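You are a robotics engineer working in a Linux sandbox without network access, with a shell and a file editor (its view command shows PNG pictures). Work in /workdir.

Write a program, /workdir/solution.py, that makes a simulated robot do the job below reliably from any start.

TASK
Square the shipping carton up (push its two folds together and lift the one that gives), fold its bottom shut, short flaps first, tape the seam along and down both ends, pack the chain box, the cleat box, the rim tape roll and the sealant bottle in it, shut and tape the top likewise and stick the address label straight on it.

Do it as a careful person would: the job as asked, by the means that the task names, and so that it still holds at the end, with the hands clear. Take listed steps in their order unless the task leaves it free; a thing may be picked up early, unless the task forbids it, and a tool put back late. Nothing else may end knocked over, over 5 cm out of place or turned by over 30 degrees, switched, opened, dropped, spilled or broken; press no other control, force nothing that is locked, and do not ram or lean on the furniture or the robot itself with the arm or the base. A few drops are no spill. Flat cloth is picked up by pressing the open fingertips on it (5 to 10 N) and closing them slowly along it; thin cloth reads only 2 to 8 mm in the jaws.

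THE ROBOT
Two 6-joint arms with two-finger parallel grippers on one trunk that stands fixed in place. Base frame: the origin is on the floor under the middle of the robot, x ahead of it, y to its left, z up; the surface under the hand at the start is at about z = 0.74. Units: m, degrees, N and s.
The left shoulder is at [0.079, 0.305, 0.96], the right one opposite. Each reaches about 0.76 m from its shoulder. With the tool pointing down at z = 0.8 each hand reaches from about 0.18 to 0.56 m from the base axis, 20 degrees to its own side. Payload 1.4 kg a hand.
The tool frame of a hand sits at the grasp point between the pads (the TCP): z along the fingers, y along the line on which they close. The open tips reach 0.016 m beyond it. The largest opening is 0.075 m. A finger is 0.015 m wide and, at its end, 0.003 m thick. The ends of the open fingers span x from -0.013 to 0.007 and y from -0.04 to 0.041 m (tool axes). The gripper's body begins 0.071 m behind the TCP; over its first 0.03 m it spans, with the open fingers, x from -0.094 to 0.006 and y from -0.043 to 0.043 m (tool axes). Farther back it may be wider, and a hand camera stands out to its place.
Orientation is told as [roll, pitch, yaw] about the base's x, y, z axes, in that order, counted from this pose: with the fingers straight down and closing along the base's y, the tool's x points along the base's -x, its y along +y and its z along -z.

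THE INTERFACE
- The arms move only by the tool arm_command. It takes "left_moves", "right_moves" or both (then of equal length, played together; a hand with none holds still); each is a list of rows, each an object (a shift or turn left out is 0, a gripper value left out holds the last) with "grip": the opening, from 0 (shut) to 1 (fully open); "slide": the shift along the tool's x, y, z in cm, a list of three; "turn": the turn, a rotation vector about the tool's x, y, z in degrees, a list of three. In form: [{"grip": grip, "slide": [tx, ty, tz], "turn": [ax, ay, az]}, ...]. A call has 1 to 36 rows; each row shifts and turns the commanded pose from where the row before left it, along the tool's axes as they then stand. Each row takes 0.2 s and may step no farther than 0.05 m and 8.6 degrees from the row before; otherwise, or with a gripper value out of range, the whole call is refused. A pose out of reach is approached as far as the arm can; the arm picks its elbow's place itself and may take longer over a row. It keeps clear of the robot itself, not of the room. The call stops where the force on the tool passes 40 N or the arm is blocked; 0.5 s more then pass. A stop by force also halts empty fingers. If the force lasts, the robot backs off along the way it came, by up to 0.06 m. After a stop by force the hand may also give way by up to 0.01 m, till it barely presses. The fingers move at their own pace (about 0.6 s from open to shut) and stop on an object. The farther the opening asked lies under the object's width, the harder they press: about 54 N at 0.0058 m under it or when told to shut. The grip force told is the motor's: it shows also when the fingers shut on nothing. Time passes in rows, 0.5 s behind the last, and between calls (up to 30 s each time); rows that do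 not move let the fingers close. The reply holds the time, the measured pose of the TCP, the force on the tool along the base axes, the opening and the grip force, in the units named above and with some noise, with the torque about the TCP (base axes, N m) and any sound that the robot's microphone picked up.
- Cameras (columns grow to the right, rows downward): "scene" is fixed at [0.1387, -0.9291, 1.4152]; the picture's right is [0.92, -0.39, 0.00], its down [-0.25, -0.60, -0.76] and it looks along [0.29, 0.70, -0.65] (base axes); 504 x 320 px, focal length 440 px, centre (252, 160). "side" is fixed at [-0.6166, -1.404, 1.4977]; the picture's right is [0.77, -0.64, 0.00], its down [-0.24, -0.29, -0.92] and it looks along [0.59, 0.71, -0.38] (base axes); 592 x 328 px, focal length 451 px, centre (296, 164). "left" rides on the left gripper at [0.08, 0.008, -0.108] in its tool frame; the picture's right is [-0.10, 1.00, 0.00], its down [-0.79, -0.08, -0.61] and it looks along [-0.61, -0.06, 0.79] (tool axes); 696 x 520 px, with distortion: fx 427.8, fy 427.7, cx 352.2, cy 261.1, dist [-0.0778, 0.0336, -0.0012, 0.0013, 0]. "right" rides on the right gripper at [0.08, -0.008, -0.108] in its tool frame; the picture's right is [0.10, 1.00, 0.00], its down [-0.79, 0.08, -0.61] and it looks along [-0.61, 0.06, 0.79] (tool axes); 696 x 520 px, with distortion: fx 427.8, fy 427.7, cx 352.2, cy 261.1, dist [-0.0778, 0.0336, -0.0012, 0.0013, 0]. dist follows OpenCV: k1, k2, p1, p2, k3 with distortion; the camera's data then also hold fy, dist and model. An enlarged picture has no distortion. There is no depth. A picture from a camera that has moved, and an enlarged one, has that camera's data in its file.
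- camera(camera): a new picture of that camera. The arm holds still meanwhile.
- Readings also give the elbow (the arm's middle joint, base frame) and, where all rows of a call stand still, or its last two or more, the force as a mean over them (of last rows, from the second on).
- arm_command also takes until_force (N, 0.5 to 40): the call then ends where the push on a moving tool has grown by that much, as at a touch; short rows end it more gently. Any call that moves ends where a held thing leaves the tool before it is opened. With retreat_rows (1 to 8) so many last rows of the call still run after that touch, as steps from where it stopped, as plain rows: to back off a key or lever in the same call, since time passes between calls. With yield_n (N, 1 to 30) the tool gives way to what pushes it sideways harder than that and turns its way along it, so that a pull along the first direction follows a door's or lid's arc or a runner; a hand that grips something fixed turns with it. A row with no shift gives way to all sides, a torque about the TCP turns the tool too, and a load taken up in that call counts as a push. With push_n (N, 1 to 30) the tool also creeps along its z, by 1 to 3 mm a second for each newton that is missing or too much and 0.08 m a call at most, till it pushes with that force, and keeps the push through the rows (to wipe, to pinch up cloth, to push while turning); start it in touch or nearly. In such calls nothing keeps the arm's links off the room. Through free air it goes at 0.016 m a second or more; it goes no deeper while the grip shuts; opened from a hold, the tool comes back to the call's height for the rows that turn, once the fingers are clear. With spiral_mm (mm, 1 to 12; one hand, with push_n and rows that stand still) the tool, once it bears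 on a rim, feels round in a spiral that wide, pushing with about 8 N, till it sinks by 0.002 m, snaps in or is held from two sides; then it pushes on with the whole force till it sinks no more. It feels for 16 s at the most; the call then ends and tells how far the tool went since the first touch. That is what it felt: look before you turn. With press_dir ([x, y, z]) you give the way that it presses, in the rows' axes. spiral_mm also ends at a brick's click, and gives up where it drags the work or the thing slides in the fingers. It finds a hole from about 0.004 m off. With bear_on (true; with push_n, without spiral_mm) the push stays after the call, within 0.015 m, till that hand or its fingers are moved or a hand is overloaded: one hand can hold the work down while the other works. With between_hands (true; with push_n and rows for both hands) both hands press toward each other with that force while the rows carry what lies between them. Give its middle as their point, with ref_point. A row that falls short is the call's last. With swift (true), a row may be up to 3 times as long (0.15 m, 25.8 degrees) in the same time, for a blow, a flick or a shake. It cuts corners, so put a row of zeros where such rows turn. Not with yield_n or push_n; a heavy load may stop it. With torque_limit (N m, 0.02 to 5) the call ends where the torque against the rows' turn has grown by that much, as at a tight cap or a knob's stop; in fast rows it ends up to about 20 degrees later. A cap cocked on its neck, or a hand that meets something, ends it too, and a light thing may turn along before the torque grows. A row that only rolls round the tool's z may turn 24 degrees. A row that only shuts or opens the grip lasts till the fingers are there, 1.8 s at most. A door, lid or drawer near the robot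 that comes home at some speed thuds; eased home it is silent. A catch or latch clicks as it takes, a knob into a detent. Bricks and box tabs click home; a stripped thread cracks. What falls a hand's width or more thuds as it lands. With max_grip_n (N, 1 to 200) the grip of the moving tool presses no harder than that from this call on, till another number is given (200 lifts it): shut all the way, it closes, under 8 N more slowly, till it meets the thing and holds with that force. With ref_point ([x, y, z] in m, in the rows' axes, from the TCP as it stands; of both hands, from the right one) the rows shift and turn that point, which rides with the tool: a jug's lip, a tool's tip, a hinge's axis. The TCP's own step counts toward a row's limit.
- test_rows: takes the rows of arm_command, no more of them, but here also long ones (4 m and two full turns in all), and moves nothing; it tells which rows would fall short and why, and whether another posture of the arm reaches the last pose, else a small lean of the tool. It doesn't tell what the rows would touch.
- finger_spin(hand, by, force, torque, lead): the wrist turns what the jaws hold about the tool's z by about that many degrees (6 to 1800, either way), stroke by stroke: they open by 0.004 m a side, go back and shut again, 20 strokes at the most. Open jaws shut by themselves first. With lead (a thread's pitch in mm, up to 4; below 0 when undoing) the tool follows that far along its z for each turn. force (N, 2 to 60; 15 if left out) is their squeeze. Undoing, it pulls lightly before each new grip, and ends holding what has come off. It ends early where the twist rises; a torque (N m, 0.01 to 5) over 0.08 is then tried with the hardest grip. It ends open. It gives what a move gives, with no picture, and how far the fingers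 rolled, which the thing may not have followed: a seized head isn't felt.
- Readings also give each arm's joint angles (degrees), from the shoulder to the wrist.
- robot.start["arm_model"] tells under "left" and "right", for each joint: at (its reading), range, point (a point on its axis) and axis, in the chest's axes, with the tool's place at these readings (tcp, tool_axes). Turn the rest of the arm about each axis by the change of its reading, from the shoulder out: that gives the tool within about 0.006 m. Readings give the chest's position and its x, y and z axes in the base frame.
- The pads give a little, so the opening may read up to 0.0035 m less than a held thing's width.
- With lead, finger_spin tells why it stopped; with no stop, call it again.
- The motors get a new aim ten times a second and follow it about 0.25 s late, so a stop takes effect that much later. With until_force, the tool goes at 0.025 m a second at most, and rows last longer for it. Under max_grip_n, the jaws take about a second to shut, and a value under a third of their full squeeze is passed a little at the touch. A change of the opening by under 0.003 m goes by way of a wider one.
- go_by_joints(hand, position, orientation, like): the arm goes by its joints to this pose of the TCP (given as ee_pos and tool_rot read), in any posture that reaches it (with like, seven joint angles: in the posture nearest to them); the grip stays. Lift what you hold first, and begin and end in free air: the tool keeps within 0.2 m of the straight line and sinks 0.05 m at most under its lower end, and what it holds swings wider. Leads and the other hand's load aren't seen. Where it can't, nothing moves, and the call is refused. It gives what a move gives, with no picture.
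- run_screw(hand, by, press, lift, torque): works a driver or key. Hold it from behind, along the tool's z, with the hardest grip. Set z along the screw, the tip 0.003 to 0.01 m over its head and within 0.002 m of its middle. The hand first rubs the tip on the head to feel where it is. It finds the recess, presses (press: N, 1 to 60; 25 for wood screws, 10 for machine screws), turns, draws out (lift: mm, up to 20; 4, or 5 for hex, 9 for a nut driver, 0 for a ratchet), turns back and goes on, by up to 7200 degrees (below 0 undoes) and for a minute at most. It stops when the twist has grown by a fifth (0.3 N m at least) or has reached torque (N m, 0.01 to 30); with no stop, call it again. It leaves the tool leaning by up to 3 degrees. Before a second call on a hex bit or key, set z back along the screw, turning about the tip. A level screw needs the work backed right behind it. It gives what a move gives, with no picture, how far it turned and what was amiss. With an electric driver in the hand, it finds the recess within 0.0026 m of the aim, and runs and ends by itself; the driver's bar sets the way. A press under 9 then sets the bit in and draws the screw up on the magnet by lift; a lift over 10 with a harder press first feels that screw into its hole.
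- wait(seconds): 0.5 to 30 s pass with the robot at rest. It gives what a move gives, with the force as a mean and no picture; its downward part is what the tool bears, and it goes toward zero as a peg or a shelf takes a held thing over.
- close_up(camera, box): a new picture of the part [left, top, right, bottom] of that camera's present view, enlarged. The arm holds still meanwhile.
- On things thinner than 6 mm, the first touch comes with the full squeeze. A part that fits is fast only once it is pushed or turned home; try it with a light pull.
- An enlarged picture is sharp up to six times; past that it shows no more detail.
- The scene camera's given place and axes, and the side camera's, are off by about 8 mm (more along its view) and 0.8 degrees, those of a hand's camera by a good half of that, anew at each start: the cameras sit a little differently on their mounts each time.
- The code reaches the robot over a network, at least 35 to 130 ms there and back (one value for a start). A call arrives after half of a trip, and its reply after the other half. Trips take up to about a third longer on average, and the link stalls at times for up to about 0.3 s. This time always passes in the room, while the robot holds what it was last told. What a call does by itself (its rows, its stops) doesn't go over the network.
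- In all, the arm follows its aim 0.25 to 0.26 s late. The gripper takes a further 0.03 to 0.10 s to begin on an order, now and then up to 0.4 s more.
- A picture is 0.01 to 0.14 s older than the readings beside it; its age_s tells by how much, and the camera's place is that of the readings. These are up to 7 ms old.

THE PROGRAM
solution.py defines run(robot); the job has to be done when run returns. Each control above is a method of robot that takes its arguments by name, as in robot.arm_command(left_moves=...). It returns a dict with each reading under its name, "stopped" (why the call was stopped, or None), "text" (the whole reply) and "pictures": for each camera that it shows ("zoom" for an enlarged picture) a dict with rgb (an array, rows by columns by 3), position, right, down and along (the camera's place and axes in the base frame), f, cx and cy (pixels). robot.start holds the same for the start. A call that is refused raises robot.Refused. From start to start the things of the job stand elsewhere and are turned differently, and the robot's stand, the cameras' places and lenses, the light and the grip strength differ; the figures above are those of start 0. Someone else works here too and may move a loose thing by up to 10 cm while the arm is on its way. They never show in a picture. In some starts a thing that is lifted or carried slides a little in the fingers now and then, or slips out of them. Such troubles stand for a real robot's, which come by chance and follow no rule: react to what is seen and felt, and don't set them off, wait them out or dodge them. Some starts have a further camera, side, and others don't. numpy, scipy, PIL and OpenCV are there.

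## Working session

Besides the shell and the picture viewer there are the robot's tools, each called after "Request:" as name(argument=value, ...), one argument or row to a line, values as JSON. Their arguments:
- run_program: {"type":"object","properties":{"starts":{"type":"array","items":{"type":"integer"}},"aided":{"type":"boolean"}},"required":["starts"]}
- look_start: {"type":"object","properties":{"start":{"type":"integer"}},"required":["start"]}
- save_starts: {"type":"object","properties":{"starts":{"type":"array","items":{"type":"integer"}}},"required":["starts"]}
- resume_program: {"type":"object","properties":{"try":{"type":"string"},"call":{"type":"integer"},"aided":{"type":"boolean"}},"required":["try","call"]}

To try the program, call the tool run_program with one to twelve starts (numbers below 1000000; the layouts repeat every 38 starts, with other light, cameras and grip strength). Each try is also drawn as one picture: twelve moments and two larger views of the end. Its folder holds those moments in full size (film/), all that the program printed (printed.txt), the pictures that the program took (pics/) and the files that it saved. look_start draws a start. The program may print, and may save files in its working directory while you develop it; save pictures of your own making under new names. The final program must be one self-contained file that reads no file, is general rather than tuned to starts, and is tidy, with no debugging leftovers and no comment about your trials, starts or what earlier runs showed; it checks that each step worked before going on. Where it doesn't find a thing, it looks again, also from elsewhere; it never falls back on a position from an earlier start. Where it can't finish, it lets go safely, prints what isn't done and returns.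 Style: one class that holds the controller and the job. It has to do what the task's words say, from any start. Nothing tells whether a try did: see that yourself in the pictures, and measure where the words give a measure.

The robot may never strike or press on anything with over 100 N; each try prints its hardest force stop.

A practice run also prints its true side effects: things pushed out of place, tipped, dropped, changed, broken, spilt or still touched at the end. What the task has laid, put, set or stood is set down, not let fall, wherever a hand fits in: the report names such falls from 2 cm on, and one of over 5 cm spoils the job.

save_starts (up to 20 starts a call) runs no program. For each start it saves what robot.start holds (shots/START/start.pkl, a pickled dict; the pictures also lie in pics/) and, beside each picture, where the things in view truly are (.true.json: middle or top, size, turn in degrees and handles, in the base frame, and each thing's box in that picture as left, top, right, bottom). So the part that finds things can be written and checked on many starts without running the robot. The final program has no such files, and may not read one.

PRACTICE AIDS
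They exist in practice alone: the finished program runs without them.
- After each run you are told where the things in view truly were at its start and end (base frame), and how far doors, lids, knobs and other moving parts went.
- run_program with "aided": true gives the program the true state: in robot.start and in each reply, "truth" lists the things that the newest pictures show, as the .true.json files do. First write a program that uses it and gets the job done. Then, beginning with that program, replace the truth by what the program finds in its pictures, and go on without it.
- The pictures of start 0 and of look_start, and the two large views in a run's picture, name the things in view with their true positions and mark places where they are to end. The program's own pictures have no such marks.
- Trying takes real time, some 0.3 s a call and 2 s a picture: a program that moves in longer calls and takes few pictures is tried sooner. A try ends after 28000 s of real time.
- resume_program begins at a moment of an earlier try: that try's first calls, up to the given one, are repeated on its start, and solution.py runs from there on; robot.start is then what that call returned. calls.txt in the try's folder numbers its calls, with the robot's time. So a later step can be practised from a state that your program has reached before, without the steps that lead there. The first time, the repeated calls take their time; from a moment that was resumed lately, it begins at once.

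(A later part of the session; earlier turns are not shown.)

Request:
run_program(
  starts=[254,255,256,257,258,259,260,261,262,263,264,265],
)

```text
start 254: the program ran to its end; ended at 2019 s after 926 calls; force stops 0; side effects: none; picture: runs/092_start254/film.png
truly, at the start (base frame, m): shipping carton middle [0.515, -0.065, 0.742], turned -90.0 degrees; chain box middle [0.406, 0.345, 0.754], turned 3.0 degrees; shipping carton inside top [0.468, -0.065, 0.818], turned -90.0 degrees; cleat box middle [0.517, 0.324, 0.753], turned 51.0 degrees; rim tape roll middle [0.619, 0.074, 0.753], turned 144.0 degrees; sealant bottle middle [0.324, 0.076, 0.777], turned -36.0 degrees; address label middle [0.59, 0.21, 0.815], turned -90.0 degrees; shipping carton left bottom flap middle [0.428, -0.035, 0.748], turned to 0.0 degrees (shut 90.0, open 0.0); shipping carton front bottom flap middle [0.424, -0.065, 0.742], turned to 0.0 degrees (shut 90.0, open 0.0); shipping carton back bottom flap middle [0.424, -0.215, 0.751], turned to 0.0 degrees (shut 90.0, open 0.0); shipping carton left wall middle [0.515, -0.035, 0.748], turned to 2.0 degrees (shut 90.0, open 0.0); shipping carton right bottom flap middle [0.428, -0.245, 0.744], turned to -0.0 degrees (shut 90.0, open 0.0); shipping carton back wall middle [0.515, -0.215, 0.751], turned to 178.0 degrees (shut 90.0, open 0.0); shipping carton right wall middle [0.515, -0.245, 0.744], turned to 2.0 degrees (shut 90.0, open 0.0); shipping carton left top flap middle [0.602, -0.035, 0.748], turned to 0.0 degrees (shut 90.0, open 0.0); shipping carton front top flap middle [0.606, -0.065, 0.742], turned to 0.0 degrees (shut 90.0, open 0.0)
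truly, at the end (base frame, m): shipping carton middle [0.467, -0.102, 0.795], turned -45.0 degrees; chain box middle [0.456, -0.178, 0.761], turned -41.0 degrees; shipping carton inside top [0.413, -0.156, 0.748], turned -45.0 degrees; cleat box middle [0.386, -0.106, 0.76], turned -62.0 degrees; rim tape roll middle [0.427, -0.156, 0.788], turned -4.0 degrees; sealant bottle middle [0.392, -0.198, 0.78], turned -120.0 degrees; address label middle [0.442, -0.133, 0.85], turned -134.0 degrees
truly, parts that move: shipping carton left bottom flap turns from 90 (shut) to 0 (open) degrees: 0 at the start, 0 to 154 on the way, 89.7 at the end; shipping carton front bottom flap turns from 90 (shut) to 0 (open) degrees: 0 at the start, -4.4 to 90.4 on the way, 90 at the end; shipping carton back bottom flap turns from 90 (shut) to 0 (open) degrees: 0 at the start, -23 to 90.4 on the way, 90 at the end; shipping carton left wall turns from 90 (shut) to 0 (open) degrees: 2 at the start, 2 to 103.6 on the way, 87.4 at the end; shipping carton right bottom flap turns from 90 (shut) to 0 (open) degrees: -0 at the start, -0 to 153 on the way, 89.7 at the end; shipping carton back wall turns from 90 (shut) to 0 (open) degrees: 178 at the start, 45 to 178 on the way, 92.6 at the end; shipping carton right wall turns from 90 (shut) to 0 (open) degrees: 2 at the start, 2 to 135 on the way, 87.4 at the end; shipping carton left top flap turns from 90 (shut) to 0 (open) degrees: 0 at the start, 0 to 155 on the way, 93.6 at the end
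Trying to pack the chain box: the chain box is not where it was
The carton is packed, taped and labelled.

start 255: the program ran to its end; ended at 2057 s after 968 calls; force stops 0; side effects: none; picture: runs/092_start255/film.png
truly, at the start (base frame, m): shipping carton middle [0.481, -0.263, 0.742], turned -92.0 degrees; chain box middle [0.405, 0.226, 0.754], turned 106.0 degrees; shipping carton inside top [0.434, -0.262, 0.818], turned -92.0 degrees; cleat box middle [0.575, -0.045, 0.753], turned 148.0 degrees; rim tape roll middle [0.465, 0.083, 0.753], turned -171.0 degrees; sealant bottle middle [0.472, -0.006, 0.777], turned -39.0 degrees; address label middle [0.722, 0.013, 0.815], turned -83.0 degrees; shipping carton left bottom flap middle [0.394, -0.231, 0.748], turned to 0.0 degrees (shut 90.0, open 0.0); shipping carton front bottom flap middle [0.389, -0.261, 0.742], turned to 0.0 degrees (shut 90.0, open 0.0); shipping carton left wall middle [0.482, -0.233, 0.748], turned to 2.0 degrees (shut 90.0, open 0.0); shipping carton back bottom flap middle [0.385, -0.41, 0.751], turned to 0.0 degrees (shut 90.0, open 0.0); shipping carton right bottom flap middle [0.388, -0.441, 0.744], turned to -0.0 degrees (shut 90.0, open 0.0); shipping carton back wall middle [0.476, -0.413, 0.751], turned to 178.0 degrees (shut 90.0, open 0.0); shipping carton left top flap middle [0.569, -0.236, 0.748], turned to 0.0 degrees (shut 90.0, open 0.0); shipping carton front top flap middle [0.572, -0.266, 0.742], turned to 0.0 degrees (shut 90.0, open 0.0); shipping carton right wall middle [0.475, -0.443, 0.744], turned to 2.0 degrees (shut 90.0, open 0.0)
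truly, at the end (base frame, m): shipping carton middle [0.457, -0.106, 0.795], turned -45.0 degrees; chain box middle [0.446, -0.18, 0.761], turned -42.0 degrees; shipping carton inside top [0.403, -0.161, 0.748], turned -45.0 degrees; cleat box middle [0.376, -0.111, 0.76], turned 121.0 degrees; rim tape roll middle [0.422, -0.158, 0.788], turned 100.0 degrees; sealant bottle middle [0.382, -0.199, 0.78], turned 6.0 degrees; address label middle [0.429, -0.141, 0.85], turned -134.0 degrees
truly, parts that move: shipping carton left bottom flap turns from 90 (shut) to 0 (open) degrees: 0 at the start, 0 to 153.3 on the way, 89.7 at the end; shipping carton front bottom flap turns from 90 (shut) to 0 (open) degrees: 0 at the start, -2.6 to 90.4 on the way, 90 at the end; shipping carton left wall turns from 90 (shut) to 0 (open) degrees: 2 at the start, 2 to 135 on the way, 87.4 at the end; shipping carton back bottom flap turns from 90 (shut) to 0 (open) degrees: 0 at the start, -24.3 to 90.4 on the way, 90 at the end; shipping carton right bottom flap turns from 90 (shut) to 0 (open) degrees: -0 at the start, -0 to 154.7 on the way, 89.7 at the end; shipping carton back wall turns from 90 (shut) to 0 (open) degrees: 178 at the start, 45 to 178 on the way, 92.6 at the end; shipping carton left top flap turns from 90 (shut) to 0 (open) degrees: 0 at the start, 0 to 153.5 on the way, 92.7 at the end; shipping carton front top flap turns from 90 (shut) to 0 (open) degrees: 0 at the start, -22.1 to 90.4 on the way, 90.4 at the end
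The carton is packed, taped and labelled.

start 256: the program ran to its end; ended at 2129 s after 987 calls; force stops 0; side effects: none; picture: runs/092_start256/film.png
truly, at the start (base frame, m): shipping carton middle [0.545, -0.236, 0.742], turned -89.0 degrees; chain box middle [0.402, 0.056, 0.754], turned 172.0 degrees; shipping carton inside top [0.498, -0.237, 0.818], turned -89.0 degrees; cleat box middle [0.419, -0.091, 0.753], turned 130.0 degrees; rim tape roll middle [0.575, -0.066, 0.753], turned 72.0 degrees; sealant bottle middle [0.36, -0.168, 0.777], turned 173.0 degrees; address label middle [0.525, 0.09, 0.815], turned -78.0 degrees; pad pin middle [0.465, 0.298, 0.766], turned 14.0 degrees; shipping carton left bottom flap middle [0.457, -0.207, 0.748], turned to 0.0 degrees (shut 90.0, open 0.0); shipping carton front bottom flap middle [0.453, -0.237, 0.742], turned to 0.0 degrees (shut 90.0, open 0.0); transport wedge middle [0.535, 0.294, 0.779], turned -90.0 degrees; pin board middle [0.5, 0.295, 0.754], turned -90.0 degrees; shipping carton back bottom flap middle [0.455, -0.387, 0.751], turned to 0.0 degrees (shut 90.0, open 0.0); pad board middle [0.5, 0.565, 0.752], turned -90.0 degrees; shipping carton right bottom flap middle [0.459, -0.417, 0.744], turned to -0.0 degrees (shut 90.0, open 0.0); shipping carton left wall middle [0.544, -0.206, 0.748], turned to 2.0 degrees (shut 90.0, open 0.0)
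truly, at the end (base frame, m): shipping carton middle [0.467, -0.095, 0.795], turned -46.0 degrees; chain box middle [0.458, -0.167, 0.761], turned -43.0 degrees; shipping carton inside top [0.412, -0.148, 0.748], turned -46.0 degrees; cleat box middle [0.388, -0.096, 0.76], turned 119.0 degrees; rim tape roll middle [0.43, -0.151, 0.788], turned 45.0 degrees; sealant bottle middle [0.391, -0.192, 0.78], turned -89.0 degrees; address label middle [0.441, -0.127, 0.85], turned -135.0 degrees
truly, parts that move: shipping carton left bottom flap turns from 90 (shut) to 0 (open) degrees: 0 at the start, 0 to 154.7 on the way, 89.7 at the end; shipping carton front bottom flap turns from 90 (shut) to 0 (open) degrees: 0 at the start, 0 to 90.4 on the way, 90 at the end; shipping carton back bottom flap turns from 90 (shut) to 0 (open) degrees: 0 at the start, -20.6 to 90.4 on the way, 90 at the end; shipping carton right bottom flap turns from 90 (shut) to 0 (open) degrees: -0 at the start, -0 to 152.8 on the way, 89.7 at the end; shipping carton left wall turns from 90 (shut) to 0 (open) degrees: 2 at the start, 2 to 135 on the way, 87.4 at the end; shipping carton back wall turns from 90 (shut) to 0 (open) degrees: 178 at the start, 45 to 178 on the way, 92.6 at the end; shipping carton left top flap turns from 90 (shut) to 0 (open) degrees: 0 at the start, 0 to 154.7 on the way, 93.5 at the end; shipping carton front top flap turns from 90 (shut) to 0 (open) degrees: 0 at the start, -21.3 to 90.4 on the way, 90.4 at the end
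The carton is packed, taped and labelled.

start 257: the program ran to its end; ended at 1910 s after 907 calls; force stops 0; side effects: none; picture: runs/092_start257/film.png
truly, at the start (base frame, m): shipping carton middle [0.492, -0.177, 0.742], turned -74.0 degrees; chain box middle [0.492, 0.205, 0.754], turned 108.0 degrees; shipping carton inside top [0.447, -0.19, 0.818], turned -74.0 degrees; cleat box middle [0.515, 0.052, 0.753], turned -18.0 degrees; rim tape roll middle [0.652, -0.03, 0.753], turned -148.0 degrees; sealant bottle middle [0.466, -0.021, 0.777], turned 73.0 degrees; address label middle [0.705, 0.096, 0.815], turned -58.0 degrees; shipping carton left bottom flap middle [0.4, -0.172, 0.748], turned to 0.0 degrees (shut 90.0, open 0.0); shipping carton front bottom flap middle [0.405, -0.202, 0.742], turned to 0.0 degrees (shut 90.0, open 0.0); shipping carton back bottom flap middle [0.446, -0.346, 0.751], turned to 0.0 degrees (shut 90.0, open 0.0); shipping carton left wall middle [0.484, -0.148, 0.748], turned to 2.0 degrees (shut 90.0, open 0.0); shipping carton right bottom flap middle [0.459, -0.374, 0.744], turned to -0.0 degrees (shut 90.0, open 0.0); shipping carton back wall middle [0.534, -0.321, 0.751], turned to 178.0 degrees (shut 90.0, open 0.0); pad pin middle [0.515, 0.348, 0.766], turned 14.0 degrees; shipping carton left top flap middle [0.568, -0.123, 0.748], turned to 0.0 degrees (shut 90.0, open 0.0); shipping carton front top flap middle [0.58, -0.151, 0.742], turned to 0.0 degrees (shut 90.0, open 0.0)
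truly, at the end (base frame, m): shipping carton middle [0.455, -0.104, 0.795], turned -46.0 degrees; chain box middle [0.445, -0.178, 0.761], turned 138.0 degrees; shipping carton inside top [0.4, -0.157, 0.748], turned -46.0 degrees; cleat box middle [0.373, -0.108, 0.76], turned -60.0 degrees; rim tape roll middle [0.418, -0.155, 0.788], turned 153.0 degrees; sealant bottle middle [0.376, -0.197, 0.78], turned 122.0 degrees; address label middle [0.423, -0.134, 0.85], turned -137.0 degrees
truly, parts that move: shipping carton left bottom flap turns from 90 (shut) to 0 (open) degrees: 0 at the start, 0 to 154.8 on the way, 89.7 at the end; shipping carton front bottom flap turns from 90 (shut) to 0 (open) degrees: 0 at the start, -3.6 to 90.4 on the way, 90 at the end; shipping carton back bottom flap turns from 90 (shut) to 0 (open) degrees: 0 at the start, -19 to 90.4 on the way, 90 at the end; shipping carton left wall turns from 90 (shut) to 0 (open) degrees: 2 at the start, 2 to 135 on the way, 87.4 at the end; shipping carton right bottom flap turns from 90 (shut) to 0 (open) degrees: -0 at the start, -0 to 153.7 on the way, 89.7 at the end; shipping carton back wall turns from 90 (shut) to 0 (open) degrees: 178 at the start, 45 to 178 on the way, 92.6 at the end; shipping carton left top flap turns from 90 (shut) to 0 (open) degrees: 0 at the start, 0 to 154.8 on the way, 93.5 at the end; shipping carton front top flap turns from 90 (shut) to 0 (open) degrees: 0 at the start, -22.2 to 90.4 on the way, 90.4 at the end
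The carton is packed, taped and labelled.

start 258: the program ran to its end; ended at 2486 s after 1170 calls; force stops 1, the hardest at 40 N; side effects: none; picture: runs/092_start258/film.png
truly, at the start (base frame, m): shipping carton middle [0.426, -0.241, 0.742], turned -84.0 degrees; chain box middle [0.462, 0.154, 0.754], turned -14.0 degrees; shipping carton inside top [0.379, -0.245, 0.818], turned -84.0 degrees; cleat box middle [0.366, -0.028, 0.753], turned 39.0 degrees; rim tape roll middle [0.493, -0.028, 0.753], turned -33.0 degrees; sealant bottle middle [0.517, 0.239, 0.777], turned -24.0 degrees; address label middle [0.625, 0.094, 0.815], turned -106.0 degrees; shipping carton left bottom flap middle [0.336, -0.219, 0.748], turned to 0.0 degrees (shut 90.0, open 0.0); shipping carton front bottom flap middle [0.335, -0.25, 0.742], turned to 0.0 degrees (shut 90.0, open 0.0); shipping carton left wall middle [0.423, -0.211, 0.748], turned to 2.0 degrees (shut 90.0, open 0.0); shipping carton back bottom flap middle [0.35, -0.399, 0.751], turned to 0.0 degrees (shut 90.0, open 0.0); pad pin middle [0.465, 0.349, 0.766], turned 14.0 degrees; shipping carton right bottom flap middle [0.356, -0.428, 0.744], turned to -0.0 degrees (shut 90.0, open 0.0); shipping carton back wall middle [0.44, -0.39, 0.751], turned to 178.0 degrees (shut 90.0, open 0.0); shipping carton left top flap middle [0.51, -0.202, 0.748], turned to 0.0 degrees (shut 90.0, open 0.0); shipping carton front top flap middle [0.516, -0.231, 0.742], turned to 0.0 degrees (shut 90.0, open 0.0)
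truly, at the end (base frame, m): shipping carton middle [0.458, -0.105, 0.795], turned -47.0 degrees; chain box middle [0.449, -0.183, 0.761], turned 136.0 degrees; shipping carton inside top [0.402, -0.158, 0.748], turned -47.0 degrees; cleat box middle [0.375, -0.106, 0.76], turned 118.0 degrees; rim tape roll middle [0.416, -0.155, 0.788], turned 178.0 degrees; sealant bottle middle [0.375, -0.2, 0.78], turned 128.0 degrees; address label middle [0.429, -0.137, 0.85], turned -138.0 degrees
truly, parts that move: shipping carton left bottom flap turns from 90 (shut) to 0 (open) degrees: 0 at the start, 0 to 154.4 on the way, 89.7 at the end; shipping carton front bottom flap turns from 90 (shut) to 0 (open) degrees: 0 at the start, -2.9 to 90.4 on the way, 90 at the end; shipping carton left wall turns from 90 (shut) to 0 (open) degrees: 2 at the start, 2 to 135 on the way, 87.4 at the end; shipping carton back bottom flap turns from 90 (shut) to 0 (open) degrees: 0 at the start, -22 to 90.4 on the way, 90 at the end; shipping carton right bottom flap turns from 90 (shut) to 0 (open) degrees: -0 at the start, -0 to 154.4 on the way, 89.7 at the end; shipping carton back wall turns from 90 (shut) to 0 (open) degrees: 178 at the start, 45 to 178 on the way, 92.6 at the end; shipping carton left top flap turns from 90 (shut) to 0 (open) degrees: 0 at the start, 0 to 154.5 on the way, 93.3 at the end; shipping carton front top flap turns from 90 (shut) to 0 (open) degrees: 0 at the start, -21.6 to 90.4 on the way, 90.4 at the end
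Trying to pack the sealant bottle: the arms stopped: stopped in row 4 (left hand): the held thing left the tool; the commanded pose is now the measured one
Trying to tape the top: the tape gun does not sit in the hand as it should
Trying to tape the top: the arms stopped: stopped in row 2 (right hand): the force on the tool passed its limit at 40 N (the readings are from after the stop); the commanded pose is now the measured one
Trying to tape the top: the arms stopped: stopped in row 36 (right hand): the arm was blocked; the commanded pose is now the measured one
The carton is packed, taped and labelled.

start 259: the program ran to its end; ended at 1895 s after 876 calls; force stops 0; side effects: none; picture: runs/092_start259/film.png
truly, at the start (base frame, m): shipping carton middle [0.382, -0.18, 0.742], turned -90.0 degrees; chain box middle [0.472, 0.119, 0.754], turned 58.0 degrees; shipping carton inside top [0.335, -0.181, 0.818], turned -90.0 degrees; cleat box middle [0.363, -0.003, 0.753], turned -13.0 degrees; rim tape roll middle [0.372, 0.189, 0.753], turned -20.0 degrees; sealant bottle middle [0.458, -0.011, 0.777], turned 137.0 degrees; address label middle [0.62, 0.003, 0.815], turned -86.0 degrees; shipping carton left bottom flap middle [0.295, -0.151, 0.748], turned to 0.0 degrees (shut 90.0, open 0.0); pad pin middle [0.415, 0.298, 0.766], turned 14.0 degrees; shipping carton front bottom flap middle [0.291, -0.181, 0.742], turned to 0.0 degrees (shut 90.0, open 0.0); shipping carton left wall middle [0.382, -0.15, 0.748], turned to 2.0 degrees (shut 90.0, open 0.0); transport wedge middle [0.485, 0.294, 0.779], turned -90.0 degrees; pad board middle [0.45, 0.565, 0.752], turned -90.0 degrees; pin board middle [0.45, 0.295, 0.754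], turned -90.0 degrees; shipping carton back bottom flap middle [0.292, -0.331, 0.751], turned to 0.0 degrees (shut 90.0, open 0.0); shipping carton left top flap middle [0.47, -0.149, 0.748], turned to 0.0 degrees (shut 90.0, open 0.0)
truly, at the end (base frame, m): shipping carton middle [0.462, -0.102, 0.795], turned -46.0 degrees; chain box middle [0.45, -0.177, 0.761], turned -42.0 degrees; shipping carton inside top [0.407, -0.156, 0.748], turned -46.0 degrees; cleat box middle [0.381, -0.101, 0.76], turned 120.0 degrees; sealant bottle middle [0.383, -0.195, 0.78], turned 29.0 degrees; address label middle [0.433, -0.133, 0.85], turned -136.0 degrees
truly, parts that move: shipping carton left bottom flap turns from 90 (shut) to 0 (open) degrees: 0 at the start, 0 to 154 on the way, 89.7 at the end; shipping carton front bottom flap turns from 90 (shut) to 0 (open) degrees: 0 at the start, -2.9 to 90.4 on the way, 90 at the end; shipping carton left wall turns from 90 (shut) to 0 (open) degrees: 2 at the start, 2 to 135 on the way, 87.5 at the end; shipping carton back bottom flap turns from 90 (shut) to 0 (open) degrees: 0 at the start, -22.4 to 90.4 on the way, 90 at the end; shipping carton left top flap turns from 90 (shut) to 0 (open) degrees: 0 at the start, 0 to 154.3 on the way, 93.1 at the end; shipping carton back wall turns from 90 (shut) to 0 (open) degrees: 178 at the start, 45 to 178 on the way, 92.5 at the end; shipping carton front top flap turns from 90 (shut) to 0 (open) degrees: 0 at the start, -22.5 to 90.4 on the way, 90.4 at the end; shipping carton right bottom flap turns from 90 (shut) to 0 (open) degrees: -0 at the start, -0 to 154 on the way, 89.7 at the end
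Trying to pack the cleat box: the arms stopped: stopped in row 15 (right hand): the held thing left the tool; the commanded pose is now the measured one
The carton is packed, taped and labelled.

start 260: the program ran to its end; ended at 2020 s after 943 calls; force stops 0; side effects: none; picture: runs/092_start260/film.png
truly, at the start (base frame, m): shipping carton middle [0.455, -0.196, 0.742], turned -72.0 degrees; chain box middle [0.564, 0.005, 0.754], turned 5.0 degrees; shipping carton inside top [0.411, -0.21, 0.818], turned -72.0 degrees; cleat box middle [0.455, 0.059, 0.753], turned 5.0 degrees; rim tape roll middle [0.414, -0.024, 0.753], turned 7.0 degrees; sealant bottle middle [0.377, 0.201, 0.777], turned -14.0 degrees; address label middle [0.564, 0.171, 0.815], turned -74.0 degrees; shipping carton left bottom flap middle [0.363, -0.193, 0.748], turned to 0.0 degrees (shut 90.0, open 0.0); shipping carton front bottom flap middle [0.368, -0.223, 0.742], turned to 0.0 degrees (shut 90.0, open 0.0); shipping carton back bottom flap middle [0.413, -0.366, 0.751], turned to 0.0 degrees (shut 90.0, open 0.0); shipping carton left wall middle [0.446, -0.167, 0.748], turned to 2.0 degrees (shut 90.0, open 0.0); shipping carton right bottom flap middle [0.426, -0.393, 0.744], turned to -0.0 degrees (shut 90.0, open 0.0); shipping carton back wall middle [0.501, -0.338, 0.751], turned to 178.0 degrees (shut 90.0, open 0.0); pad pin middle [0.465, 0.348, 0.766], turned 14.0 degrees; shipping carton right wall middle [0.51, -0.367, 0.744], turned to 2.0 degrees (shut 90.0, open 0.0); shipping carton left top flap middle [0.53, -0.14, 0.748], turned to 0.0 degrees (shut 90.0, open 0.0)
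truly, at the end (base frame, m): shipping carton middle [0.453, -0.101, 0.795], turned -47.0 degrees; chain box middle [0.439, -0.174, 0.761], turned -43.0 degrees; shipping carton inside top [0.397, -0.154, 0.748], turned -47.0 degrees; cleat box middle [0.37, -0.104, 0.76], turned -62.0 degrees; rim tape roll middle [0.409, -0.152, 0.788], turned -65.0 degrees; sealant bottle middle [0.371, -0.195, 0.78], turned -112.0 degrees; address label middle [0.426, -0.13, 0.85], turned -137.0 degrees
truly, parts that move: shipping carton left bottom flap turns from 90 (shut) to 0 (open) degrees: 0 at the start, 0 to 154.1 on the way, 89.7 at the end; shipping carton front bottom flap turns from 90 (shut) to 0 (open) degrees: 0 at the start, -1.5 to 90.4 on the way, 90 at the end; shipping carton back bottom flap turns from 90 (shut) to 0 (open) degrees: 0 at the start, -24.7 to 90.4 on the way, 90 at the end; shipping carton left wall turns from 90 (shut) to 0 (open) degrees: 2 at the start, 2 to 135 on the way, 87.4 at the end; shipping carton right bottom flap turns from 90 (shut) to 0 (open) degrees: -0 at the start, -0 to 152.5 on the way, 89.7 at the end; shipping carton back wall turns from 90 (shut) to 0 (open) degrees: 178 at the start, 45 to 178 on the way, 92.6 at the end; shipping carton right wall turns from 90 (shut) to 0 (open) degrees: 2 at the start, 2 to 135 on the way, 87.4 at the end; shipping carton left top flap turns from 90 (shut) to 0 (open) degrees: 0 at the start, 0 to 155 on the way, 93.7 at the end
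Trying to make room: the chain box is not where it was
The carton is packed, taped and labelled.

start 261: the program ran to its end; ended at 1961 s after 907 calls; force stops 0; side effects: none; picture: runs/092_start261/film.png
truly, at the start (base frame, m): shipping carton middle [0.46, -0.218, 0.742], turned -101.0 degrees; chain box middle [0.329, 0.187, 0.754], turned -167.0 degrees; shipping carton inside top [0.414, -0.209, 0.818], turned -101.0 degrees; cleat box middle [0.503, -0.006, 0.753], turned 101.0 degrees; rim tape roll middle [0.404, 0.017, 0.753], turned -158.0 degrees; sealant bottle middle [0.587, 0.003, 0.777], turned -75.0 degrees; address label middle [0.473, 0.157, 0.815], turned -101.0 degrees; shipping carton front bottom flap middle [0.37, -0.2, 0.742], turned to 0.0 degrees (shut 90.0, open 0.0); shipping carton left bottom flap middle [0.38, -0.172, 0.748], turned to 0.0 degrees (shut 90.0, open 0.0); shipping carton back bottom flap middle [0.341, -0.347, 0.751], turned to 0.0 degrees (shut 90.0, open 0.0); shipping carton right bottom flap middle [0.338, -0.377, 0.744], turned to -0.0 degrees (shut 90.0, open 0.0); shipping carton left wall middle [0.466, -0.189, 0.748], turned to 2.0 degrees (shut 90.0, open 0.0); pad pin middle [0.415, 0.349, 0.766], turned 14.0 degrees; shipping carton back wall middle [0.43, -0.365, 0.751], turned to 178.0 degrees (shut 90.0, open 0.0); shipping carton right wall middle [0.424, -0.395, 0.744], turned to 2.0 degrees (shut 90.0, open 0.0); transport wedge middle [0.485, 0.344, 0.779], turned -90.0 degrees
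truly, at the end (base frame, m): shipping carton middle [0.463, -0.103, 0.795], turned -46.0 degrees; chain box middle [0.452, -0.177, 0.761], turned 138.0 degrees; shipping carton inside top [0.408, -0.156, 0.748], turned -46.0 degrees; cleat box middle [0.38, -0.109, 0.76], turned -61.0 degrees; rim tape roll middle [0.423, -0.156, 0.788], turned 54.0 degrees; sealant bottle middle [0.385, -0.196, 0.78], turned 114.0 degrees; address label middle [0.441, -0.137, 0.85], turned -136.0 degrees
truly, parts that move: shipping carton front bottom flap turns from 90 (shut) to 0 (open) degrees: 0 at the start, -1.5 to 90.4 on the way, 90 at the end; shipping carton left bottom flap turns from 90 (shut) to 0 (open) degrees: 0 at the start, 0 to 154.2 on the way, 89.7 at the end; shipping carton back bottom flap turns from 90 (shut) to 0 (open) degrees: 0 at the start, -21.5 to 90.4 on the way, 90 at the end; shipping carton right bottom flap turns from 90 (shut) to 0 (open) degrees: -0 at the start, -0 to 154.1 on the way, 89.7 at the end; shipping carton left wall turns from 90 (shut) to 0 (open) degrees: 2 at the start, 2 to 135 on the way, 87.5 at the end; shipping carton back wall turns from 90 (shut) to 0 (open) degrees: 178 at the start, 45 to 178 on the way, 92.5 at the end; shipping carton right wall turns from 90 (shut) to 0 (open) degrees: 2 at the start, 2 to 135 on the way, 87.5 at the end; shipping carton left top flap turns from 90 (shut) to 0 (open) degrees: 0 at the start, 0 to 155 on the way, 93.6 at the end
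Trying to pack the sealant bottle: the arms stopped: stopped in row 1 (right hand): the held thing left the tool; the commanded pose is now the measured one
Trying to pack the sealant bottle: the arms stopped: stopped in row 1 (right hand): the held thing left the tool; the commanded pose is now the measured one
The carton is packed, taped and labelled.

start 262: the program ran to its end; ended at 1980 s after 904 calls; force stops 0; side effects: none; picture: runs/092_start262/film.png
truly, at the start (base frame, m): shipping carton middle [0.34, -0.13, 0.742], turned -82.0 degrees; chain box middle [0.273, 0.263, 0.754], turned -114.0 degrees; shipping carton inside top [0.293, -0.137, 0.818], turned -82.0 degrees; cleat box middle [0.408, 0.284, 0.753], turned -133.0 degrees; rim tape roll middle [0.233, 0.083, 0.753], turned -99.0 degrees; sealant bottle middle [0.322, 0.047, 0.777], turned 120.0 degrees; address label middle [0.501, 0.145, 0.815], turned -87.0 degrees; shipping carton left wall middle [0.336, -0.1, 0.748], turned to 2.0 degrees (shut 90.0, open 0.0); shipping carton left bottom flap middle [0.249, -0.113, 0.748], turned to 0.0 degrees (shut 90.0, open 0.0); shipping carton front bottom flap middle [0.25, -0.144, 0.742], turned to 0.0 degrees (shut 90.0, open 0.0); shipping carton left top flap middle [0.422, -0.088, 0.748], turned to 0.0 degrees (shut 90.0, open 0.0); shipping carton front top flap middle [0.43, -0.117, 0.742], turned to 0.0 degrees (shut 90.0, open 0.0); shipping carton back wall middle [0.362, -0.278, 0.751], turned to 178.0 degrees (shut 90.0, open 0.0); shipping carton back bottom flap middle [0.272, -0.292, 0.751], turned to 0.0 degrees (shut 90.0, open 0.0); label feeder middle [0.527, 0.146, 0.777], turned -87.0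 degrees; shipping carton back top flap middle [0.453, -0.265, 0.751], turned to 0.0 degrees (shut 90.0, open 0.0)
truly, at the end (base frame, m): shipping carton middle [0.47, -0.104, 0.795], turned -46.0 degrees; chain box middle [0.453, -0.181, 0.761], turned 138.0 degrees; shipping carton inside top [0.415, -0.157, 0.748], turned -46.0 degrees; cleat box middle [0.382, -0.105, 0.76], turned 119.0 degrees; rim tape roll middle [0.428, -0.16, 0.788], turned 37.0 degrees; sealant bottle middle [0.384, -0.201, 0.78], turned 38.0 degrees; address label middle [0.444, -0.131, 0.85], turned -136.0 degrees; pad board middle [0.4, 0.665, 0.752], turned -90.0 degrees; red tape gun middle [0.411, -0.52, 0.769], turned 13.0 degrees
truly, parts that move: shipping carton left wall turns from 90 (shut) to 0 (open) degrees: 2 at the start, 2 to 135 on the way, 87.5 at the end; shipping carton left bottom flap turns from 90 (shut) to 0 (open) degrees: 0 at the start, 0 to 154.3 on the way, 89.7 at the end; shipping carton front bottom flap turns from 90 (shut) to 0 (open) degrees: 0 at the start, -2.5 to 90.4 on the way, 90 at the end; shipping carton left top flap turns from 90 (shut) to 0 (open) degrees: 0 at the start, 0 to 154.2 on the way, 93.1 at the end; shipping carton front top flap turns from 90 (shut) to 0 (open) degrees: 0 at the start, -21.7 to 90.4 on the way, 90.4 at the end; shipping carton back wall turns from 90 (shut) to 0 (open) degrees: 178 at the start, 45 to 178 on the way, 92.5 at the end; shipping carton back bottom flap turns from 90 (shut) to 0 (open) degrees: 0 at the start, -29.7 to 90.4 on the way, 90 at the end; shipping carton back top flap turns from 90 (shut) to 0 (open) degrees: 0 at the start, -3.8 to 90.4 on the way, 89.8 at the end
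The carton is packed, taped and labelled.

start 263: the program ran to its end; ended at 1859 s after 889 calls; force stops 0; side effects: none; picture: runs/092_start263/film.png
truly, at the start (base frame, m): shipping carton middle [0.495, -0.159, 0.742], turned -96.0 degrees; chain box middle [0.391, 0.101, 0.754], turned -171.0 degrees; shipping carton inside top [0.448, -0.155, 0.818], turned -96.0 degrees; cleat box middle [0.336, -0.031, 0.753], turned 114.0 degrees; rim tape roll middle [0.512, 0.138, 0.753], turned 169.0 degrees; sealant bottle middle [0.419, 0.01, 0.777], turned -126.0 degrees; address label middle [0.632, 0.059, 0.815], turned -79.0 degrees; shipping carton left bottom flap middle [0.411, -0.121, 0.748], turned to 0.0 degrees (shut 90.0, open 0.0); shipping carton front bottom flap middle [0.404, -0.15, 0.742], turned to 0.0 degrees (shut 90.0, open 0.0); shipping carton back bottom flap middle [0.389, -0.299, 0.751], turned to 0.0 degrees (shut 90.0, open 0.0); shipping carton right bottom flap middle [0.39, -0.33, 0.744], turned to -0.0 degrees (shut 90.0, open 0.0); shipping carton left wall middle [0.498, -0.129, 0.748], turned to 2.0 degrees (shut 90.0, open 0.0); shipping carton back wall middle [0.48, -0.308, 0.751], turned to 178.0 degrees (shut 90.0, open 0.0); pad pin middle [0.465, 0.299, 0.766], turned 14.0 degrees; shipping carton right wall middle [0.477, -0.339, 0.744], turned to 2.0 degrees (shut 90.0, open 0.0); pad board middle [0.5, 0.565, 0.752], turned -90.0 degrees
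truly, at the end (base frame, m): shipping carton middle [0.463, -0.101, 0.795], turned -47.0 degrees; chain box middle [0.451, -0.178, 0.761], turned 135.0 degrees; shipping carton inside top [0.408, -0.153, 0.748], turned -47.0 degrees; cleat box middle [0.376, -0.103, 0.76], turned 119.0 degrees; rim tape roll middle [0.42, -0.152, 0.788], turned -85.0 degrees; sealant bottle middle [0.382, -0.196, 0.78], turned 138.0 degrees; address label middle [0.436, -0.131, 0.85], turned -137.0 degrees
truly, parts that move: shipping carton left bottom flap turns from 90 (shut) to 0 (open) degrees: 0 at the start, 0 to 153.9 on the way, 89.7 at the end; shipping carton front bottom flap turns from 90 (shut) to 0 (open) degrees: 0 at the start, -4 to 90.4 on the way, 90 at the end; shipping carton back bottom flap turns from 90 (shut) to 0 (open) degrees: 0 at the start, -22.7 to 90.4 on the way, 90 at the end; shipping carton right bottom flap turns from 90 (shut) to 0 (open) degrees: -0 at the start, -0 to 153.7 on the way, 89.7 at the end; shipping carton left wall turns from 90 (shut) to 0 (open) degrees: 2 at the start, 2 to 135 on the way, 87.4 at the end; shipping carton back wall turns from 90 (shut) to 0 (open) degrees: 178 at the start, 45 to 178 on the way, 92.6 at the end; shipping carton right wall turns from 90 (shut) to 0 (open) degrees: 2 at the start, 2 to 135 on the way, 87.4 at the end; shipping carton left top flap turns from 90 (shut) to 0 (open) degrees: 0 at the start, 0 to 154.3 on the way, 93.2 at the end
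The carton is packed, taped and labelled.

start 264: the program ran to its end; ended at 1920 s after 909 calls; force stops 0; side effects: none; picture: runs/092_start264/film.png
truly, at the start (base frame, m): shipping carton middle [0.522, -0.125, 0.742], turned -87.0 degrees; chain box middle [0.368, 0.184, 0.754], turned -144.0 degrees; shipping carton inside top [0.475, -0.127, 0.818], turned -87.0 degrees; cleat box middle [0.484, 0.143, 0.753], turned 64.0 degrees; rim tape roll middle [0.338, 0.025, 0.753], turned -63.0 degrees; sealant bottle middle [0.397, 0.342, 0.777], turned 136.0 degrees; address label middle [0.59, 0.21, 0.815], turned -90.0 degrees; shipping carton left bottom flap middle [0.433, -0.098, 0.748], turned to 0.0 degrees (shut 90.0, open 0.0); shipping carton front bottom flap middle [0.431, -0.129, 0.742], turned to 0.0 degrees (shut 90.0, open 0.0); shipping carton back bottom flap middle [0.437, -0.278, 0.751], turned to 0.0 degrees (shut 90.0, open 0.0); shipping carton right bottom flap middle [0.443, -0.308, 0.744], turned to -0.0 degrees (shut 90.0, open 0.0); shipping carton left wall middle [0.521, -0.095, 0.748], turned to 2.0 degrees (shut 90.0, open 0.0); shipping carton back wall middle [0.529, -0.274, 0.751], turned to 178.0 degrees (shut 90.0, open 0.0); shipping carton right wall middle [0.53, -0.305, 0.744], turned to 2.0 degrees (shut 90.0, open 0.0); pad pin middle [0.465, 0.449, 0.766], turned 14.0 degrees; label feeder middle [0.616, 0.21, 0.777], turned -90.0 degrees
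truly, at the end (base frame, m): shipping carton middle [0.445, -0.108, 0.795], turned -44.0 degrees; chain box middle [0.437, -0.183, 0.761], turned 140.0 degrees; shipping carton inside top [0.392, -0.163, 0.748], turned -44.0 degrees; cleat box middle [0.364, -0.116, 0.76], turned 122.0 degrees; rim tape roll middle [0.411, -0.162, 0.788], turned -135.0 degrees; sealant bottle middle [0.372, -0.206, 0.78], turned 147.0 degrees; address label middle [0.427, -0.142, 0.85], turned -132.0 degrees
truly, parts that move: shipping carton left bottom flap turns from 90 (shut) to 0 (open) degrees: 0 at the start, 0 to 154.6 on the way, 89.7 at the end; shipping carton front bottom flap turns from 90 (shut) to 0 (open) degrees: 0 at the start, -3.1 to 90.4 on the way, 90 at the end; shipping carton back bottom flap turns from 90 (shut) to 0 (open) degrees: 0 at the start, -22.3 to 90.4 on the way, 90 at the end; shipping carton right bottom flap turns from 90 (shut) to 0 (open) degrees: -0 at the start, -0 to 153.7 on the way, 89.7 at the end; shipping carton left wall turns from 90 (shut) to 0 (open) degrees: 2 at the start, 2 to 101 on the way, 87.4 at the end; shipping carton back wall turns from 90 (shut) to 0 (open) degrees: 178 at the start, 45 to 178 on the way, 92.6 at the end; shipping carton right wall turns from 90 (shut) to 0 (open) degrees: 2 at the start, 2 to 135 on the way, 87.4 at the end; shipping carton left top flap turns from 90 (shut) to 0 (open) degrees: 0 at the start, 0 to 154.8 on the way, 93.5 at the end
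The carton is packed, taped and labelled.

start 265: the program ran to its end; ended at 2237 s after 1023 calls; force stops 0; side effects: none; picture: runs/092_start265/film.png
truly, at the start (base frame, m): shipping carton middle [0.515, -0.165, 0.742], turned -90.0 degrees; chain box middle [0.539, 0.225, 0.754], turned -13.0 degrees; shipping carton inside top [0.468, -0.165, 0.818], turned -90.0 degrees; cleat box middle [0.376, 0.013, 0.753], turned -174.0 degrees; rim tape roll middle [0.598, -0.029, 0.753], turned -8.0 degrees; sealant bottle middle [0.329, 0.147, 0.777], turned -115.0 degrees; address label middle [0.59, 0.11, 0.815], turned -90.0 degrees; shipping carton left bottom flap middle [0.428, -0.135, 0.748], turned to 0.0 degrees (shut 90.0, open 0.0); shipping carton front bottom flap middle [0.424, -0.165, 0.742], turned to 0.0 degrees (shut 90.0, open 0.0); shipping carton left wall middle [0.515, -0.135, 0.748], turned to 2.0 degrees (shut 90.0, open 0.0); shipping carton back bottom flap middle [0.424, -0.315, 0.751], turned to 0.0 degrees (shut 90.0, open 0.0); pad pin middle [0.465, 0.349, 0.766], turned 14.0 degrees; shipping carton right bottom flap middle [0.428, -0.345, 0.744], turned to -0.0 degrees (shut 90.0, open 0.0); transport wedge middle [0.535, 0.344, 0.779], turned -90.0 degrees; pin board middle [0.5, 0.345, 0.754], turned -90.0 degrees; shipping carton back wall middle [0.515, -0.315, 0.751], turned to 178.0 degrees (shut 90.0, open 0.0)
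truly, at the end (base frame, m): shipping carton middle [0.463, -0.107, 0.795], turned -44.0 degrees; chain box middle [0.453, -0.179, 0.761], turned 139.0 degrees; shipping carton inside top [0.409, -0.162, 0.748], turned -44.0 degrees; cleat box middle [0.38, -0.112, 0.76], turned 121.0 degrees; rim tape roll middle [0.423, -0.155, 0.788], turned -140.0 degrees; sealant bottle middle [0.385, -0.201, 0.78], turned 129.0 degrees; address label middle [0.435, -0.139, 0.85], turned -134.0 degrees
truly, parts that move: shipping carton left bottom flap turns from 90 (shut) to 0 (open) degrees: 0 at the start, 0 to 154.8 on the way, 89.7 at the end; shipping carton front bottom flap turns from 90 (shut) to 0 (open) degrees: 0 at the start, -2.7 to 90.4 on the way, 90 at the end; shipping carton left wall turns from 90 (shut) to 0 (open) degrees: 2 at the start, 2 to 135 on the way, 87.5 at the end; shipping carton back bottom flap turns from 90 (shut) to 0 (open) degrees: 0 at the start, -22.8 to 90.4 on the way, 90 at the end; shipping carton right bottom flap turns from 90 (shut) to 0 (open) degrees: -0 at the start, -0.2 to 153.3 on the way, 89.7 at the end; shipping carton back wall turns from 90 (shut) to 0 (open) degrees: 178 at the start, 45 to 178 on the way, 92.5 at the end; shipping carton left top flap turns from 90 (shut) to 0 (open) degrees: 0 at the start, 0 to 155.3 on the way, 93.7 at the end; shipping carton right wall turns from 90 (shut) to 0 (open) degrees: 2 at the start, 2 to 135 on the way, 87.5 at the end
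Trying to pack the chain box: the chain box is not in the jaws as it should be
Trying to pack the chain box: the arms stopped: stopped in row 6 (right hand): the held thing left the tool; the commanded pose is now the measured one
Trying to pack the sealant bottle: the arms stopped: stopped in row 1 (right hand): the held thing left the tool; the commanded pose is now the measured one
Trying to pack the sealant bottle: the arms stopped: stopped in row 1 (right hand): the held thing left the tool; the commanded pose is now the measured one
The carton is packed, taped and labelled.
```

```bash
cd /workdir; cmp job.py solution.py && cmp solution.py runs/092_start254/solution.py && echo same; cat > tmp/ends.py <<'E'
import cv2,glob,numpy as np
ims=[]
for n in range(254,266):
    im=cv2.imread(f'/workdir/runs/092_start{n}/film.png'); f=sorted(glob.glob(f'/workdir/runs/092_start{n}/film/*.png'))[-1]; im=cv2.imread(f)
    im=cv2.resize(im,(504,320)); cv2.putText(im,str(n),(4,18),0,.6,(0,255,255),2); ims.append(im)
cv2.imwrite('/workdir/tmp/m.png',np.vstack([np.hstack(ims[i:i+3]) for i in range(0,12,3)]))
E
./py tmp/ends.py
```

```text
same
```

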